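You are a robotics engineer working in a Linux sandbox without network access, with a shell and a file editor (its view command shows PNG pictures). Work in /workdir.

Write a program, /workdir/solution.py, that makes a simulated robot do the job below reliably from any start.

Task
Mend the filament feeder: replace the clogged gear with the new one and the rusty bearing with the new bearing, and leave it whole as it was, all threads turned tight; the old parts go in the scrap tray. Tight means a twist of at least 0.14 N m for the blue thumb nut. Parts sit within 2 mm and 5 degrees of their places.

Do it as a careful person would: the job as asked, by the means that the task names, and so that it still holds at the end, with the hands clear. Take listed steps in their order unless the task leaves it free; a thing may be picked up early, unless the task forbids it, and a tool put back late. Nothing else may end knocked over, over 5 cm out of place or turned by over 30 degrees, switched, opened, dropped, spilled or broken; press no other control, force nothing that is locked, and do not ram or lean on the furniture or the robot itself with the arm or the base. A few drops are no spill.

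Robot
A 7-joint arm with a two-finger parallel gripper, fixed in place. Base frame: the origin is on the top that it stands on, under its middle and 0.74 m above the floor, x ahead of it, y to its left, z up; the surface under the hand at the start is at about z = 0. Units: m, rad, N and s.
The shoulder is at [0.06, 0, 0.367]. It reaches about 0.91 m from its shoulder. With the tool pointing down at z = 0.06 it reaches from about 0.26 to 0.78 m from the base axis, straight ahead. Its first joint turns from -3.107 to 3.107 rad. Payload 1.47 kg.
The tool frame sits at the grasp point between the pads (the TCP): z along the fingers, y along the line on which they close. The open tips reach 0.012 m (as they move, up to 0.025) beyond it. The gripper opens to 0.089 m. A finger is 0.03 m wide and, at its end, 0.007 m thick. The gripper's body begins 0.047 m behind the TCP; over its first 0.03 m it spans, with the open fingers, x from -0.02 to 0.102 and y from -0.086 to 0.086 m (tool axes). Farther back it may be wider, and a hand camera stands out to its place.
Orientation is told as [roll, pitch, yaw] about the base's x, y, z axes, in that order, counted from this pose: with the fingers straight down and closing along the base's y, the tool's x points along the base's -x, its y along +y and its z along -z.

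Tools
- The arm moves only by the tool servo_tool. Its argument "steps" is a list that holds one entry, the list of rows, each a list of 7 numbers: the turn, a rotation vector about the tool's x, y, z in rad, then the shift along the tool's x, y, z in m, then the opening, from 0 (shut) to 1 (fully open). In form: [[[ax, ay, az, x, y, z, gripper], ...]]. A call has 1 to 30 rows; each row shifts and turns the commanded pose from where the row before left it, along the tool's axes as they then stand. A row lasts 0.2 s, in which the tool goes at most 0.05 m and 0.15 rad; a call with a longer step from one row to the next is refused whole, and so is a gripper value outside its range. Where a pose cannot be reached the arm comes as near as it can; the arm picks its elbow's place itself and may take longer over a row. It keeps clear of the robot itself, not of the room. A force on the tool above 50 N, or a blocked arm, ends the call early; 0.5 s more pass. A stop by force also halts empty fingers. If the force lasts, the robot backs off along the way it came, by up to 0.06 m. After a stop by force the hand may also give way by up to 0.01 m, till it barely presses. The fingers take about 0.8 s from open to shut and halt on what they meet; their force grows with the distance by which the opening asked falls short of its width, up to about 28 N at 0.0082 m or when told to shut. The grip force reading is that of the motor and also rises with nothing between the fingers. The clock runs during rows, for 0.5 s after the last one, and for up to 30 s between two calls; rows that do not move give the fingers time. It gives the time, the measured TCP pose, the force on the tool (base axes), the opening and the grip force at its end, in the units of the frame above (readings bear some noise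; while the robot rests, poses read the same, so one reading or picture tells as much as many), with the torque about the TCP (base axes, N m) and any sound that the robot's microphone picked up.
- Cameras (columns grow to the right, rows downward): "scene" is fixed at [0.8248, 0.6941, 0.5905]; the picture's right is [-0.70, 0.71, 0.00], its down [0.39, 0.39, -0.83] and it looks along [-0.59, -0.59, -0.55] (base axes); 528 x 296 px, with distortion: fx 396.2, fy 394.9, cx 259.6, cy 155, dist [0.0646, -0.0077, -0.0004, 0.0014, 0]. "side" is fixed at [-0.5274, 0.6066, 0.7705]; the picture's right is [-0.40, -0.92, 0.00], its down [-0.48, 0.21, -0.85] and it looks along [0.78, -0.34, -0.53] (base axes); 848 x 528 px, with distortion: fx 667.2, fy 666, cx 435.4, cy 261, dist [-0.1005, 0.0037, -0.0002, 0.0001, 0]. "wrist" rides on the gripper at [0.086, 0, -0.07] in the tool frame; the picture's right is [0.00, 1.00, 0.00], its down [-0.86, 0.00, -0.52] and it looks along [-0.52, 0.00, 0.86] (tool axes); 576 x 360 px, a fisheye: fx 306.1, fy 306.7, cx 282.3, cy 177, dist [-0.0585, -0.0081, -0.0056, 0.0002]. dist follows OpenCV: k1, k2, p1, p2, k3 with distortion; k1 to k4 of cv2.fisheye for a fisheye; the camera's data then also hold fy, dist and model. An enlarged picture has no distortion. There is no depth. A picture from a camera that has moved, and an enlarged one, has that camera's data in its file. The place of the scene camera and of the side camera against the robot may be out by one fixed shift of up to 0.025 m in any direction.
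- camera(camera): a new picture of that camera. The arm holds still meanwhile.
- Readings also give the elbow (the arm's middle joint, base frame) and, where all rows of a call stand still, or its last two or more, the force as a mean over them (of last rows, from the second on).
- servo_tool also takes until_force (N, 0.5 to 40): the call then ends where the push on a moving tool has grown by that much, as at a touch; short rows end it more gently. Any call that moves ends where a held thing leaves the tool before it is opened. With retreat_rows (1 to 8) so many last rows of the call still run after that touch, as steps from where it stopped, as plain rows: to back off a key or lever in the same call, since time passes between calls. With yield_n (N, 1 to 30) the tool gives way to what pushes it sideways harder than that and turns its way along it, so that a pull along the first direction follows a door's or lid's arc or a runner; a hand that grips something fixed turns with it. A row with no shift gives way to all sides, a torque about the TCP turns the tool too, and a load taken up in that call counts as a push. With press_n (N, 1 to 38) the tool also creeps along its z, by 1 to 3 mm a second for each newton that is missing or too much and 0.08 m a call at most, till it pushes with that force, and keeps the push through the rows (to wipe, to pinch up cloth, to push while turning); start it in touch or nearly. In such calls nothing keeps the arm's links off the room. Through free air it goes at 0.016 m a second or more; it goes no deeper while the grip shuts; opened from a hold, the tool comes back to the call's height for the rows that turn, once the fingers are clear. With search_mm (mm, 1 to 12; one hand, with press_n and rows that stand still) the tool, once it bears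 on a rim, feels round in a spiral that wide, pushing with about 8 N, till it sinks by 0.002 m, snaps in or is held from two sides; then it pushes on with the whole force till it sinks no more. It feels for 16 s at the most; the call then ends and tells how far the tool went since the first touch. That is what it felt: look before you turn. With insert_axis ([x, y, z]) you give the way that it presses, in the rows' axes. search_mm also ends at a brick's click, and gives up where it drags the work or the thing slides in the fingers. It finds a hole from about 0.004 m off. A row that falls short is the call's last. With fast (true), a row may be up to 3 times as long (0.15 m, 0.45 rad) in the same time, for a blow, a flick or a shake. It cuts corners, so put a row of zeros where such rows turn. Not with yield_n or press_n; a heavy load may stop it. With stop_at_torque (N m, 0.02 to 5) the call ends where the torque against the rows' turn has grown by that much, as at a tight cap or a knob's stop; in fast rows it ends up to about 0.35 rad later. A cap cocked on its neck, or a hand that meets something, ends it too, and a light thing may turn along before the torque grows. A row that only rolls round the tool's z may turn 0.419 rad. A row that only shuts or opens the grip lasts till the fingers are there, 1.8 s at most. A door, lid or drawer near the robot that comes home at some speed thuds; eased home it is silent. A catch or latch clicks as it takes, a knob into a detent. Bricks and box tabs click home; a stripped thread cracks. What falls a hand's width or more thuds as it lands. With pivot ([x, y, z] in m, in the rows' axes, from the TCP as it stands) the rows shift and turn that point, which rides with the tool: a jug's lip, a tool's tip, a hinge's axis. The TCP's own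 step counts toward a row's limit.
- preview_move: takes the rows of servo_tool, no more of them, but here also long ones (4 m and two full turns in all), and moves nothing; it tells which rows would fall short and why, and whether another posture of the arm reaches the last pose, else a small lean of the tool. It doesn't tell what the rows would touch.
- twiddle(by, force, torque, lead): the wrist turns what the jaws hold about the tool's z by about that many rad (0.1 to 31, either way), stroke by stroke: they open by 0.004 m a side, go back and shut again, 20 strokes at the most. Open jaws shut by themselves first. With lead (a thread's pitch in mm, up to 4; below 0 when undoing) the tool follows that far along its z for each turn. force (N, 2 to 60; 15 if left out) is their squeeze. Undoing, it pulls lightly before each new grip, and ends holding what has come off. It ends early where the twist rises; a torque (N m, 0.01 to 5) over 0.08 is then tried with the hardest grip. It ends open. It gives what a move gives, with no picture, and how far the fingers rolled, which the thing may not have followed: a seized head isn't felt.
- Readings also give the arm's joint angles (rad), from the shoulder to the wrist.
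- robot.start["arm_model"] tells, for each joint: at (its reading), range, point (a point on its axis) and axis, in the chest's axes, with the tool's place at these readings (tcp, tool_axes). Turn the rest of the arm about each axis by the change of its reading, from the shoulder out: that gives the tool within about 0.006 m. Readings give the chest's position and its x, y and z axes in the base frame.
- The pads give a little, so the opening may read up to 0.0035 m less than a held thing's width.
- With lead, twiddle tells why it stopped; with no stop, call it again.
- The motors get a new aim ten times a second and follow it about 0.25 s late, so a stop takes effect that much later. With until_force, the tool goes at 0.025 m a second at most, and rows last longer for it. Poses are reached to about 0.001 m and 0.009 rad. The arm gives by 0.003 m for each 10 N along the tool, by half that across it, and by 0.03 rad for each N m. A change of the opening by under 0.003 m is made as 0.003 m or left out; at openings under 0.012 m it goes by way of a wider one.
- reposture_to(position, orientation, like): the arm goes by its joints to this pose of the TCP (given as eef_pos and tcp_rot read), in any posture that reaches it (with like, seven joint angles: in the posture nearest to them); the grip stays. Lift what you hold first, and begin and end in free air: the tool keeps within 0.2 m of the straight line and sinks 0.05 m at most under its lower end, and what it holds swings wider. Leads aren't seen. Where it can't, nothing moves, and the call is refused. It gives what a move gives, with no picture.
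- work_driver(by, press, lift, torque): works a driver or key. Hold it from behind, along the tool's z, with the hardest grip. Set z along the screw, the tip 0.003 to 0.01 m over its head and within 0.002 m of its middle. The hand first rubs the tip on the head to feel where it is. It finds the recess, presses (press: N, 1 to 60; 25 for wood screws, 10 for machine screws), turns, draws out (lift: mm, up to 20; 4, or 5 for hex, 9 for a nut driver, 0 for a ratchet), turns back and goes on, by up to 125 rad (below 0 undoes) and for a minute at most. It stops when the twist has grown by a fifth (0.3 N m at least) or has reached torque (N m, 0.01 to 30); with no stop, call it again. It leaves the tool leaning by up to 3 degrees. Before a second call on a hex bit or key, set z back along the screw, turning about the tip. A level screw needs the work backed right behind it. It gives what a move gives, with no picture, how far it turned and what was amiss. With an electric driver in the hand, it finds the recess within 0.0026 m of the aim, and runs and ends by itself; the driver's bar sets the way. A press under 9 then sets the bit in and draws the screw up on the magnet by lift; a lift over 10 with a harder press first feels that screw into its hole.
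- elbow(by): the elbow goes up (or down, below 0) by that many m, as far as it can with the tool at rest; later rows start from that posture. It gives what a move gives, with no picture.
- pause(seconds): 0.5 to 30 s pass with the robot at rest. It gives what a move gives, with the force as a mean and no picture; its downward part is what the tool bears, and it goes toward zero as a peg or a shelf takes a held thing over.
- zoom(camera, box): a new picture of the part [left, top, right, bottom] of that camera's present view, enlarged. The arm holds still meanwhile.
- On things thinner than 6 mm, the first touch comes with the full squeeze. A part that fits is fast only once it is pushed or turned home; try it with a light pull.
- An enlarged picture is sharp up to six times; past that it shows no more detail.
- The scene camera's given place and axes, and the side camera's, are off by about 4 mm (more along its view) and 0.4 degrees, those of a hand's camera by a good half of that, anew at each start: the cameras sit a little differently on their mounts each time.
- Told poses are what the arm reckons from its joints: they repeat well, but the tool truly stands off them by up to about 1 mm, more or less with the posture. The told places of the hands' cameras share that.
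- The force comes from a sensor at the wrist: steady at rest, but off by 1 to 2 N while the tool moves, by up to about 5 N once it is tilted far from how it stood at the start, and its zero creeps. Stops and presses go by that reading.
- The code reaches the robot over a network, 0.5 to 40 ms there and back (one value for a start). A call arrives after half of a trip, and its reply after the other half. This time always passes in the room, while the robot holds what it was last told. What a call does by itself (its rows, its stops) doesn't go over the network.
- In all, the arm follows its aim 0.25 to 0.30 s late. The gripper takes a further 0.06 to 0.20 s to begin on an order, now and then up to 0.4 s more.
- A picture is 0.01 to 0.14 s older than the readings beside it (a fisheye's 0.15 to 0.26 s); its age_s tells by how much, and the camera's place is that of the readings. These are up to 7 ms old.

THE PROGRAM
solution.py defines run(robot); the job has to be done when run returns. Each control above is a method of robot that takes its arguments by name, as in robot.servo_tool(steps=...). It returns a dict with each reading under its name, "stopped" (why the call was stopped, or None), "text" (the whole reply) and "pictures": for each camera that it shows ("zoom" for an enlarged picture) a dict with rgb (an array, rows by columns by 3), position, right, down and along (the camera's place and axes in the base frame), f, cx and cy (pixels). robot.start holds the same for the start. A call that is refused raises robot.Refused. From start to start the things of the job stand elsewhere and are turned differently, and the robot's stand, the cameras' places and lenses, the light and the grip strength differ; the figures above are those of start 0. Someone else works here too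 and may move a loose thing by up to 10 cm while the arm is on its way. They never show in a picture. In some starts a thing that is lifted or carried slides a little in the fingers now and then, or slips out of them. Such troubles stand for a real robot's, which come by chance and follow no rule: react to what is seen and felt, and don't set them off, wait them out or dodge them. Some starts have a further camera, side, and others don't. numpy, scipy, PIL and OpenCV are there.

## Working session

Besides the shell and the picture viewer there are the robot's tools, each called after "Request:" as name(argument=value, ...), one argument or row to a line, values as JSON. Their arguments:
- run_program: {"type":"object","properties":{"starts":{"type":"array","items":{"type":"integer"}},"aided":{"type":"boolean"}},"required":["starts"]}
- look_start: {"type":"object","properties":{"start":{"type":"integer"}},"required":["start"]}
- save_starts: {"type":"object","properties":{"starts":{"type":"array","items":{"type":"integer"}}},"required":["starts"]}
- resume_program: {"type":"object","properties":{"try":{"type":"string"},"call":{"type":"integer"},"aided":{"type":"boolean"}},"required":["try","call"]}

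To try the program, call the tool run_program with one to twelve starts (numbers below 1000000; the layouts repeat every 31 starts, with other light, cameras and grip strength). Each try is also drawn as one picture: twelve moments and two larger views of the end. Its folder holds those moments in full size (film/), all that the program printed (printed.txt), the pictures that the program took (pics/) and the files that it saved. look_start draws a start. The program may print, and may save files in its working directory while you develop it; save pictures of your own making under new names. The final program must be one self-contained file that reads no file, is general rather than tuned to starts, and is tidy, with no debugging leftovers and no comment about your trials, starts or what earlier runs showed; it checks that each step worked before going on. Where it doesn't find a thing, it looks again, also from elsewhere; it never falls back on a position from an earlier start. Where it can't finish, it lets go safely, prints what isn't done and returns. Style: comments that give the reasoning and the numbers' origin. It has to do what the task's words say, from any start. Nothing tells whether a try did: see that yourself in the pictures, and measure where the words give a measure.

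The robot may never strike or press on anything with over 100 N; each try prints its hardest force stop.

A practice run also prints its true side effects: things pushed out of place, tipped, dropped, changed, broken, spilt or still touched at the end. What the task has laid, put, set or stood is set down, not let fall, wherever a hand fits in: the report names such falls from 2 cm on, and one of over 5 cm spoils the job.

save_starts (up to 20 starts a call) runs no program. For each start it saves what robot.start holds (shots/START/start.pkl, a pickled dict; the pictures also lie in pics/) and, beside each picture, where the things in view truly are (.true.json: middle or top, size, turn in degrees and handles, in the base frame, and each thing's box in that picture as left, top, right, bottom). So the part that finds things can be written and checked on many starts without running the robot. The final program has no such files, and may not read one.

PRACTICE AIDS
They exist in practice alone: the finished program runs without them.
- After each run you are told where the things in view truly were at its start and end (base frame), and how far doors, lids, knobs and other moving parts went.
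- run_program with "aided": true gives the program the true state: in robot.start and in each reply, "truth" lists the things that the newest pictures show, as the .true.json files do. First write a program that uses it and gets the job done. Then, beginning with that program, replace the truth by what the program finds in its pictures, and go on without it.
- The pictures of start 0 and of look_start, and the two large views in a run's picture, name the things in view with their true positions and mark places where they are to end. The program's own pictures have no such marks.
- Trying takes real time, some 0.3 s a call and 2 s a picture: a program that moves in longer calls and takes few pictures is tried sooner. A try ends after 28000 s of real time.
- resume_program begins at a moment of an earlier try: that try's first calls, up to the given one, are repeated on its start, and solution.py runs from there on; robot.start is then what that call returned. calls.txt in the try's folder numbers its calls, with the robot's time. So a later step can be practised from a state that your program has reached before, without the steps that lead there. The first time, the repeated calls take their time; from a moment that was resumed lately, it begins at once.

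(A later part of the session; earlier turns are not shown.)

```bash
cd /workdir; wc -l src/*.py solution.py; ls dev runs | head -150
```

```text
   241 src/a_geom.py
   265 src/b_vision.py
   305 src/c_arm.py
   180 src/d_plan.py
   186 src/e_eyes.py
   412 src/f_job.py
  1589 solution.py
  3178 total
dev:
build.sh
c1.py
c2.py
cal.pkl
col.py
cr.py
drop.py
e1.py
e10.py
e11.py
e12.py
e13.py
e2.py
e3.py
e4.py
e5.py
e6.py
e7.py
e8.py
e9.py
ev.sh
hook.py
lg.sh
lib.py
mk.sh
mont.py
ov.py
ov2.py
sol_035_dev.py
sol_036_ok.py
sp.py
src_036
sub.py
t1.py
t2.py
t3.py
t4.py
t5.py
t6.py
t7.py
t8.py
t9.py
tq.py
tr.py
vz.py
x1.py

runs:
003_start0
004_start0
005_start0
006_start0
007_start0
008_start0
009_start0
010_start0
011_start0
012_start0
013_start0
014_start0
015_start0
016_start0
016_start11
016_start12
016_start24
016_start30
016_start5
017_start33
017_start34
017_start36
017_start37
017_start38
017_start40
017_start48
017_start51
017_start52
017_start53
017_start59
017_start61
018_start1
018_start10
018_start13
018_start14
018_start15
018_start19
018_start2
018_start22
018_start26
018_start29
018_start3
018_start8
019_start26
020_start3
021_start0
021_start11
022_start0
022_start11
022_start13
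023_start0
023_start11
023_start13
024_start0
024_start11
024_start13
025_start13
026_start13
027_start13
028_start0
028_start11
028_start13
029_start13
030_start12
030_start18
030_start20
030_start3
030_start5
030_start6
031_start3
032_start6
033_start12
034_start6
035_start18
035_start2
035_start24
035_start28
035_start30
035_start6
035_start7
035_start9
036_start102
036_start103
036_start95
036_start97
037_start1
037_start14
037_start16
037_start27
```

```bash
cd /workdir; cat src/a_geom.py src/b_vision.py
```

```text
"""Mend the filament feeder: new gear and bearing in, the old ones into the scrap tray.

The feeder comes apart from the top (knob, thumb nuts, cover, bearing, gear) and goes together in
the reverse order. Things are found by their colour and measured by fitting their known shape to
their outlines in the hand camera's pictures. Each step is checked by sight or by touch and is
done again if it failed.

Units are m, rad, N and s. Sizes of the feeder and its parts are measures of the things
themselves; where they stand is always taken from the pictures.
"""
import contextlib
import itertools
from dataclasses import dataclass
from functools import partial
from typing import NamedTuple

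import cv2
import numpy as np
from scipy import ndimage
from scipy.optimize import least_squares
from scipy.spatial.transform import Rotation

MM = 0.001
UP = np.array([0.0, 0.0, 1.0])


class Retry(Exception):
    """A step went wrong in a way that a fresh attempt can mend."""


class OutOfReach(Retry):
    """The arm stopped short of a pose."""


class GiveUp(Exception):
    """The job cannot be finished."""


# ---------------------------------------------------------------------------------------------
# Geometry
# ---------------------------------------------------------------------------------------------

def turn(x=0.0, y=0.0, z=0.0):
    """The matrix of a rotation vector."""
    return Rotation.from_rotvec([x, y, z]).as_matrix()


def rotvec(matrix):
    return Rotation.from_matrix(matrix).as_rotvec()


def wrap(angle, period=2 * np.pi):
    return (angle + period / 2) % period - period / 2


def length(vector):
    return np.linalg.norm(vector, axis=-1)


class Pose:
    """A place p and axes R (as columns), in the base frame unless said otherwise."""

    def __init__(self, p, R=None):
        self.p = np.array(p, float)
        self.R = np.eye(3) if R is None else R

    def at(self, local):
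        return self.p + np.asarray(local) @ self.R.T

    def local(self, points):
        return (points - self.p) @ self.R

    def moved(self, x=0.0, y=0.0, z=0.0):
        """Shifted along its own axes."""
        return Pose(self.at([x, y, z]), self.R)

    def turned(self, x=0.0, y=0.0, z=0.0):
        """Turned about its own axes."""
        return Pose(self.p, self.R @ turn(x, y, z))

    def at_height(self, z):
        return Pose([*self.p[:2], z], self.R)

    def __matmul__(self, inner):
        return Pose(self.at(inner.p), self.R @ inner.R)

    def inverse(self):
        return Pose(-self.p @ self.R, self.R.T)

    @property
    def yaw(self):
        return np.arctan2(self.R[1, 0], self.R[0, 0])

    @property
    def tilt(self):
        """The angle between its z and the vertical line."""
        return np.arccos(min(1.0, abs(self.R[2, 2])))


BASE = Pose([0, 0, 0])


class Solid:
    """A body made of boxes, each given as (x from, x to, y from, y to, z from, z to) in mm."""

    def __init__(self, boxes):
        boxes = np.array(boxes, float) * MM
        self.low, self.high = boxes[:, 0::2], boxes[:, 1::2]

    def clearance(self, pose, points):
        """How near the nearest point comes; below zero where one is inside."""
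        local = pose.local(points)[:, None]
        return np.maximum(self.low - local, local - self.high).max(2).min(initial=1.0)

    def hides(self, pose, eye, points, margin=0.0):
        """For each point, whether the line of sight from the eye passes through or by a box."""
        start = pose.local(eye)
        ray = (pose.local(points) - start)[:, None] + 1e-12
        first, second = (self.low - margin - start) / ray, (self.high + margin - start) / ray
        enter, leave = np.minimum(first, second).max(2), np.maximum(first, second).min(2)
        return ((enter < leave) & (leave > 0) & (enter < 1)).any(1)

    def tops(self, spacing):
        """Points all over the upper faces: what a hand that comes from above can meet."""
        points = []
        for low, high in zip(self.low, self.high):
            x, y = (np.linspace(low[i], high[i], 2 + int((high[i] - low[i]) / spacing))
                    for i in range(2))
            points += itertools.product(x, y, high[2:])
        return np.array(points)


def rim(size, corner, z):
    """Points round a level rectangle with rounded corners."""
    half = np.array(size[:2]) / 2 - corner
    points = []
    for quarter, signs in enumerate([(1, 1), (-1, 1), (-1, -1), (1, -1)]):
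        angles = (quarter + np.linspace(0, 1, 13)) * np.pi / 2
        points += list(half * signs + corner * np.c_[np.cos(angles), np.sin(angles)])
    filled = np.vstack([np.linspace(a, b, 1 + int(length(b - a) / (4 * MM)), endpoint=False)
                        for a, b in zip(points, np.roll(points, -1, 0))])
    return np.c_[filled, np.full(len(filled), z)]


def circle(radius, z=0.0):
    return rim([2 * radius] * 2, radius, z)


# ---------------------------------------------------------------------------------------------
# The things of the job
# ---------------------------------------------------------------------------------------------

@dataclass(frozen=True)
class Colour:
    """Ranges of hue (degrees) and saturation, which shadow and exposure hardly change."""
    hue: tuple
    saturation: tuple
    polished: bool = False      # such metal may also mirror the lamp
    dark: bool = False          # darker than most of the picture
    gap: float = 0.0            # a band that wide, of teeth or of mirrored table, may cross it


# The limits lie about half way to the nearest other colour. Red things have hue 3, rust and the
# feeder's stand 19, brass 41, the cover 46. The table (214) and the nuts (219) differ by their
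# saturation, 0.3 against 0.67; grey things take up to 0.27 from the colour of the light.
RED = Colour((-30, 12), (0.28, 1.0))
PALE_RED = Colour((-45, 12), (0.12, 1.0))   # the tray's floor, where the lamp may glare
RUST = Colour((11, 32), (0.25, 0.68))
YELLOW = Colour((26, 90), (0.25, 1.0))
BRASS = Colour((26, 90), (0.25, 1.0), polished=True, gap=4 * MM)
DEEP_BLUE = Colour((205, 245), (0.48, 1.0))
BLUE = Colour((195, 240), (0.25, 1.0))      # a nut from afar, paled by blur
TABLE = Colour((195, 235), (0.13, 0.54))
BENCH = Colour((90, 235), (0.13, 1.0))      # the table, or the green block for spares
GREY = Colour((-180, 180), (0.0, 0.35), dark=True)
BLACK = Colour((-180, 180), (0.0, 0.4), dark=True, gap=6 * MM)
WARM = Colour((-60, 120), (0.0, 1.0))       # more red than blue


class Kind:
    """Shape (mm) and colour of a sort of thing; its frame is at its middle, z along its bore.

    Where only a ring on its faces has the colour, `ring` is that ring's outer diameter.
    """

    def __init__(self, name, colour, size, corner=None, ring=None, either_way_up=True):
        self.name, self.colour, self.either_way_up = name, colour, either_way_up
        self.size = np.array(size) * MM
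        self.length, self.width, self.height = self.size
        self.round = corner is None
        corner = self.width / 2 if self.round else corner * MM
        self.body = np.vstack([rim(self.size, corner, side * self.height / 2) for side in (1, -1)])
        self.ring = ring and circle(ring * MM / 2, self.height / 2)
        self.solid = Solid([np.outer(size, [-0.5, 0.5]).ravel()])
        self.span = ring * MM if ring else 2 * length(self.body).max()
        self.tolerance = 0.35 * MM + 0.01 * self.span       # the misfit of a true outline stays under it

    def coloured_points(self, pose, eye):
        """Points whose hull is the coloured patch seen from the eye."""
        if self.ring is None:
            return pose.at(self.body)
        return pose.at(self.ring * [1, 1, np.sign(pose.local(eye)[2])])


KNOB = Kind("hand knob", RED, (28, 28, 14), either_way_up=False)
NUT = Kind("thumb nut", DEEP_BLUE, (22, 22, 13))
NUT_BUSH = Kind("thumb nut", WARM, (22, 22, 13), ring=8.0)     # its brass bush, clear even in shade
COVER = Kind("cover", YELLOW, (110, 36, 9), corner=4)
OLD_BEARING = Kind("rusty bearing", GREY, (22, 22, 11), ring=17.4)      # bearings go by their seal
OLD_GEAR = Kind("clogged gear", BLACK, (14, 14, 15))
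NEW_BEARING = Kind("new bearing", RED, (22, 22, 11), ring=17.4)
NEW_GEAR = Kind("new gear", BRASS, (14, 14, 15))
TRAY = Kind("scrap tray", RED, (130, 100, 28), corner=10)
TRAY.solid = Solid([(-65, 65, -50, 50, -14, -11),                                 # floor, walls
                    (-65, 65, -50, -47, -14, 14), (-65, 65, 47, 50, -14, 14),
                    (-65, -62, -50, 50, -14, 14), (62, 65, -50, 50, -14, 14)])
TRAY_FLOOR = 4 * MM

# The feeder's frame lies on the table under the shaft, with x along the cover.
STUD_X, PIN_X = 45 * MM, 20 * MM
POST_TOP, PIN_TOP, PLATE_TOP = 88 * MM, 65 * MM, 49 * MM
FOOT_HEIGHT = {KNOB: 78 * MM, NUT: 76 * MM, COVER: 67 * MM, OLD_BEARING: 51 * MM,
               NEW_BEARING: 51 * MM, OLD_GEAR: PLATE_TOP, NEW_GEAR: PLATE_TOP}
FEEDER = Solid([(-50, 50, -35, 35, 0, 5), (-72, 72, -12, 12, 0, 6),             # stand, tabs
                (-26, 26, -26, 26, 0, 20), (-21, 21, -21, 21, 0, 44),           # pocket, motor
                (-55, 55, -20, 20, 44, 49), (-3, 3, -3, 3, 49, 88),             # plate, shaft
                (-50, -40, -5, 5, 49, 88), (40, 50, -5, 5, 49, 88),             # studs
                (16, 24, -4, 4, 49, 65)])                                       # bearing pin
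LEVELS = (COVER.height, PLATE_TOP, FOOT_HEIGHT[NUT])        # where else a fallen part may lie
ROBOT_PLATE = Solid([(-145, 145, -125, 205, 70, 100)])      # the arm's mount, in the base frame


@dataclass(eq=False)
class Thing:
    kind: Kind
    seat_x: float = 0.0     # where along the feeder it belongs
    fitted: bool = False    # whether it is thought to be on its post
    pose: Pose = None       # where it was last seen or put
    fallen: bool = False    # whether it has slipped from the fingers since it was last set down


# ---------------------------------------------------------------------------------------------
# Pictures
# ---------------------------------------------------------------------------------------------

class Camera:
    """A camera with x to the picture's right, y down and z along its view."""

    def __init__(self, picture):
        self.told = Pose(picture["position"],
                         np.c_[picture["right"], picture["down"], picture["along"]])
        self.pose = self.told
        self.focal = np.array([picture["f"], picture.get("fy", picture["f"])])
        self.centre = np.array([picture["cx"], picture["cy"]])
        self.size = np.array(picture["rgb"].shape[1::-1])
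        # The fixed cameras only tell roughly where to go, so their slight distortion is ignored.
        self.fisheye = picture["dist"] if picture.get("model") == "fisheye" else None

    def correct(self, mount):
        """Allow for how the camera truly sits: a shift and a rotation vector in its own axes."""
        self.pose = self.told.moved(*mount[:3]).turned(*mount[3:])

    def project(self, points):
        local = self.pose.local(np.atleast_2d(points))
        if self.fisheye is None:
            scale = 1 / np.maximum(local[:, 2], MM)
        else:
            radius = length(local[:, :2]) + 1e-9
            angle = np.minimum(np.arctan2(radius, local[:, 2]), 1.3)    # the model folds back later
            scale = angle * np.polyval([*self.fisheye[::-1], 1], angle ** 2) / radius
        return local[:, :2] * scale[:, None] * self.focal + self.centre

    def on_level(self, pixels, z):
        """Where the rays through pixels of a picture without distortion come to the height z."""
        flat = (np.atleast_2d(pixels) - self.centre) / self.focal
        rays = np.c_[flat, np.ones(len(flat))] @ self.pose.R.T
        return self.pose.p + rays * (z - self.pose.p[2]) / np.minimum(rays[:, 2:], -0.01)

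    def inside(self, pixels):
        return ((pixels >= 0) & (pixels <= self.size - 1)).all(-1)

    def box_round(self, point, radius):
        """The square of the picture round a ball, no smaller than a sixfold zoom makes useful."""
        half = radius / length(point - self.pose.p) * self.focal[0]
        half = int(np.clip(half, self.size[0] / 12, self.size[1] / 2))
        middle = np.clip(self.project(point)[0], half, self.size - half).astype(int)
        return np.r_[middle - half, middle + half].tolist()


class View(Camera):
    """A picture, with the solids (each with its pose) that may stand in the way of the view."""

    def __init__(self, picture, screens=()):
        super().__init__(picture)
        self.screens = screens
        smooth = cv2.GaussianBlur(picture["rgb"].astype(np.float32) / 255, (0, 0), 1.0)
        self.hue, self.saturation, self.value = cv2.split(cv2.cvtColor(smooth, cv2.COLOR_RGB2HSV))

    def mask(self, colour):
        (first, last), (least, most) = colour.hue, colour.saturation
        # Near black, grain alone makes up colours: ask for 3 % of full scale between channels.
        coloured = (self.saturation * self.value > 0.03) | (least == 0)
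        mask = (((self.hue - first) % 360 <= last - first) & coloured
                & (self.saturation >= least) & (self.saturation <= most))
        if colour.polished:
            mask |= (self.value > np.median(self.value)) & (self.saturation < least) & ~self.mask(TABLE)
        if colour.dark:
            mask &= (self.value < 0.75 * np.median(self.value)) & ~self.mask(TABLE)
        return mask

    def sample(self, image, points):
        """The image's values where the points are seen, zero outside it."""
        pixels = self.project(points)
        column, row = np.clip(pixels.round().astype(int), 0, self.size - 1).T
        return image[row, column] * self.inside(pixels)

    def sees(self, points, margin=0.0):
        seen = self.inside(self.project(points))
        for solid, pose in self.screens:
            seen &= ~solid.hides(pose, self.pose.p, points, margin)
        return seen

    def share(self, colour, points):
        """The share of the points that show a colour, of those that are in view."""
        shown = self.sample(self.mask(colour), points)[self.sees(points)]
        return shown.mean() if len(shown) else 0.0

    def open_to(self, z):
        """The pixels whose rays get down to that height unhindered, worked out for every third."""
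        grid = np.indices(self.size // 3).T * 3 + 1
        seen = self.sees(self.on_level(grid.reshape(-1, 2), z), margin=1 * MM)
        return cv2.resize(seen.reshape(grid.shape[:2]).astype(np.uint8), self.size.tolist())

    def outlines(self, kind, near, within):
        """The patches round a point with the colour and about the size of a kind, nearest first."""
        mask = self.mask(kind.colour).astype(np.uint8)
        if kind.colour is BLACK:        # as are the fingers and the feeder's motor
            mask &= self.open_to(near[2])
        gap = kind.colour.gap * self.focal[0] / length(near - self.pose.p)
        bridge = cv2.getStructuringElement(cv2.MORPH_ELLIPSE, (max(3, int(gap) | 1),) * 2)
        mask = cv2.morphologyEx(mask, cv2.MORPH_CLOSE, bridge)
        heights = np.maximum(near[2], np.r_[0, LEVELS] + kind.height / 2)
        found = []
        for contour in cv2.findContours(mask, cv2.RETR_LIST, cv2.CHAIN_APPROX_SIMPLE)[0]:
            if cv2.contourArea(contour, oriented=True) > -20:       # a hole or a speck
                continue
            centre, radius = cv2.minEnclosingCircle(contour)
            places = np.vstack([self.on_level(centre, z) for z in heights])
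            place = places[np.argmax([*self.sees(places[:-1]), True])]      # the lowest one in view
            span = 2 * radius * self.pose.local(place)[2] / self.focal[0]
            if 0.55 < span / kind.span < 1.9 and length((place - near)[:2]) < within:
                found.append(Outline(self, contour[:, 0], place))
        return sorted(found, key=lambda outline: length((outline.place - near)[:2]))


class Outline:
    """A patch's convex hull, kept as how far it reaches in each of a fan of directions.

    Glare, bores and shadows inside a thing leave its hull as it is.
    """
    ANGLES = np.linspace(0, 2 * np.pi, 48, endpoint=False)
    FAN = np.array([np.cos(ANGLES), np.sin(ANGLES)])

    def __init__(self, view, pixels, place):
        self.view, self.place = view, place
        reaches = pixels @ self.FAN
        self.reach = reaches.max(0) + 0.25      # the edge lies beyond the last pixel's middle
        # Where the patch ends at the picture's border or at a screen, the thing may go on.
        beyond = pixels[reaches.argmax(0)] + 4 * np.sign(self.FAN.T)
        self.cut = ~view.sees(view.on_level(beyond, place[2]), margin=1 * MM)

    def misfit(self, kind, pose):
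        """By how much (mm) such a thing at that pose would stand out, in each direction."""
        view = self.view
        pixels = view.project(kind.coloured_points(pose, view.pose.p))
        gap = ((pixels @ self.FAN).max(0) - self.reach) * ~self.cut
        return gap * view.pose.local(self.place)[2] / view.focal[0] / MM


def fit(kind, outlines, start, freedom):
    """The pose near `start` that explains the outlines best, and the mean misfit that is left.

    freedom: the likely size of the shift (mm) along and the turn (degrees) about each of the
    start's axes; zero holds one fixed. The loss grows only linearly, so that a piece of outline
    spoilt by a reflection or a neighbour pulls little.
    """
    scale = np.array(freedom) * np.repeat([MM, np.pi / 180], 3)
    free = np.flatnonzero(scale)

    def pose_of(values):
        change = np.zeros(6)
        change[free] = values * scale[free]
        return start.moved(*change[:3]).turned(*change[3:])

    def misfits(values):
        pose = pose_of(values)
        return np.concatenate([outline.misfit(kind, pose) for outline in outlines])

    result = least_squares(lambda values: np.r_[misfits(values), 0.2 * values], np.zeros(len(free)),
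                           loss="soft_l1", f_scale=0.2, ftol=1e-3, max_nfev=40)
    telling = sum((~outline.cut).sum() for outline in outlines)
    return pose_of(result.x), np.abs(misfits(result.x)).sum() / max(telling, 1) * MM


def locate(kind, outlines):
    """The pose of a loose thing, standing, leaning or lying, and the mean misfit that is left."""
    def best(starts, freedom):
        return min((fit(kind, outlines, start, freedom) for start in starts), key=lambda r: r[1])

    spin = 0 if kind.round else 90
    middle = np.mean([outline.place for outline in outlines], 0)
    headings = [Pose([*middle[:2], kind.height / 2], turn(z=i * np.pi / 4)) for i in range(4)]
    standing, misfit = best(headings[:1] if kind.round else headings, (50, 50, 0, 0, 0, spin))
    if misfit < 0.1 * MM or kind is TRAY:
        return standing, misfit
    tipped = [start.at_height(middle[2]).turned(x=tilt)
              for start in headings for tilt in (-0.5, 0.5, np.pi / 2)]
    free, free_misfit = best([standing] + tipped, (30, 30, 30, 60, 60, spin))
    # More freedom always fits a little better; it counts only where it fits much better.
    off_table = free.tilt > 0.1 or abs(free.p[2] - standing.p[2]) > 2.5 * MM
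    return (free, free_misfit) if off_table and free_misfit < 0.6 * misfit else (standing, misfit)


def top_up(thing, pose, views):
    """The pose with its z through the thing's top, which an outline cannot tell.

    Only the knob's faces differ: it has a blind bore underneath, a dark spot. Where no view
    shows a face well, it is taken to lie as it was put.
    """
    kind, vote = thing.kind, pose.R[2, 2]
    if not kind.either_way_up:
        vote = 0.2 * pose.R[:, 2] @ thing.pose.R[:, 2]
        for view in views:
            eye = pose.local(view.pose.p)
            facing, side = eye[2] / length(eye), np.sign(eye[2])
            middle, bore, face = (view.sample(view.value, pose.at(circle(radius, side * kind.height / 2))).min()
                                  for radius in (0.7 * MM, 2 * MM, 7 * MM))
            vote += -side if min(middle, bore) < 0.8 * face and abs(facing) > 0.25 else facing ** 3
    return pose if vote > 0 else pose.turned(x=np.pi)


FEEDER_SCORE = 0.2      # the feeder scores about 0.5, its picture on the leaflet about 0.1


def find_feeder(view):
    """How well the best place in a picture matches the closed feeder (0 to 1), and its pose.

    The red knob has the yellow cover and then a blue nut on either side. The leaflet shows that
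    pattern too, but only the real one has the table round it.
    """
    def patch(xs, ys, z):
        return np.array(list(itertools.product(xs, ys, [z]))) * MM

    red, yellow, blue = view.mask(RED), view.mask(YELLOW), view.mask(BLUE)
    cues = [(red, patch([-10, 0, 10], [-10, 0, 10], 85)),
            (view.mask(TABLE), patch([-70, -35, 0, 35, 70], [-60, 60], 0))]
    for side in ([1, 1, 1], [-1, 1, 1]):
        cues += [(yellow, side * patch([19, 24, 29], [-13, 0, 13], 74)),
                 (blue, side * patch([39, 51], [-6, 0, 6], 83))]

    # Any red pixel may be the knob's middle; one for each 3 mm is enough.
    places = view.on_level(np.argwhere(red)[:, ::-1], 85 * MM) * [1, 1, 0]
    places = np.unique((places / (3 * MM)).round(), axis=0) * 3 * MM
    best = 0.0, None
    for yaw in np.arange(0, np.pi, 0.06) if len(places) else ():
        score = np.ones(len(places))
        for mask, points in cues:
            spots = places[:, None] + points @ turn(z=yaw).T
            score *= view.sample(mask, spots.reshape(-1, 3)).reshape(len(places), -1).mean(1)
        if score.max() > best[0]:
            best = score.max(), Pose(places[score.argmax()], turn(z=yaw))
    return best


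def calibrate(views, feeder):
    """The feeder's pose and the error of the hand camera's mount, and the median misfit left.

    The views show the closed feeder with the hand rolled to different angles. A fault of the
    mount turns with the hand while the feeder stays, which tells the two apart.
    """
    def nut(pose, x):
        return pose.moved(x=x, z=FOOT_HEIGHT[NUT] + NUT.height / 2)

    sightings = [(x, outline) for view in views for x in (-STUD_X, STUD_X)
                 for outline in view.outlines(NUT_BUSH, feeder.at([x, 0, POST_TOP]), 15 * MM)[:1]]
    if len(sightings) < 1.5 * len(views):
        raise Retry("the feeder's nuts are not in view")

    # Likely sizes of the errors: the mount's as the camera is specified, the feeder's generous.
    scale = np.array([2.5 * MM] * 3 + [0.004] * 3 + [20 * MM, 20 * MM, 0.3])

    def state(values):
        mount, (x, y, yaw) = np.split(values * scale, [6])
        return feeder.moved(x, y).turned(z=yaw), mount

    def misfits(values):
        pose, mount = state(values)
        for view in views:
            view.correct(mount)
        return np.concatenate([outline.misfit(NUT_BUSH, nut(pose, x)) for x, outline in sightings])

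    result = least_squares(lambda values: np.r_[misfits(values), 0.5 * values], np.zeros(9),
                           loss="soft_l1", f_scale=0.2)
    return *state(result.x), np.median(np.abs(misfits(result.x))) * MM
```

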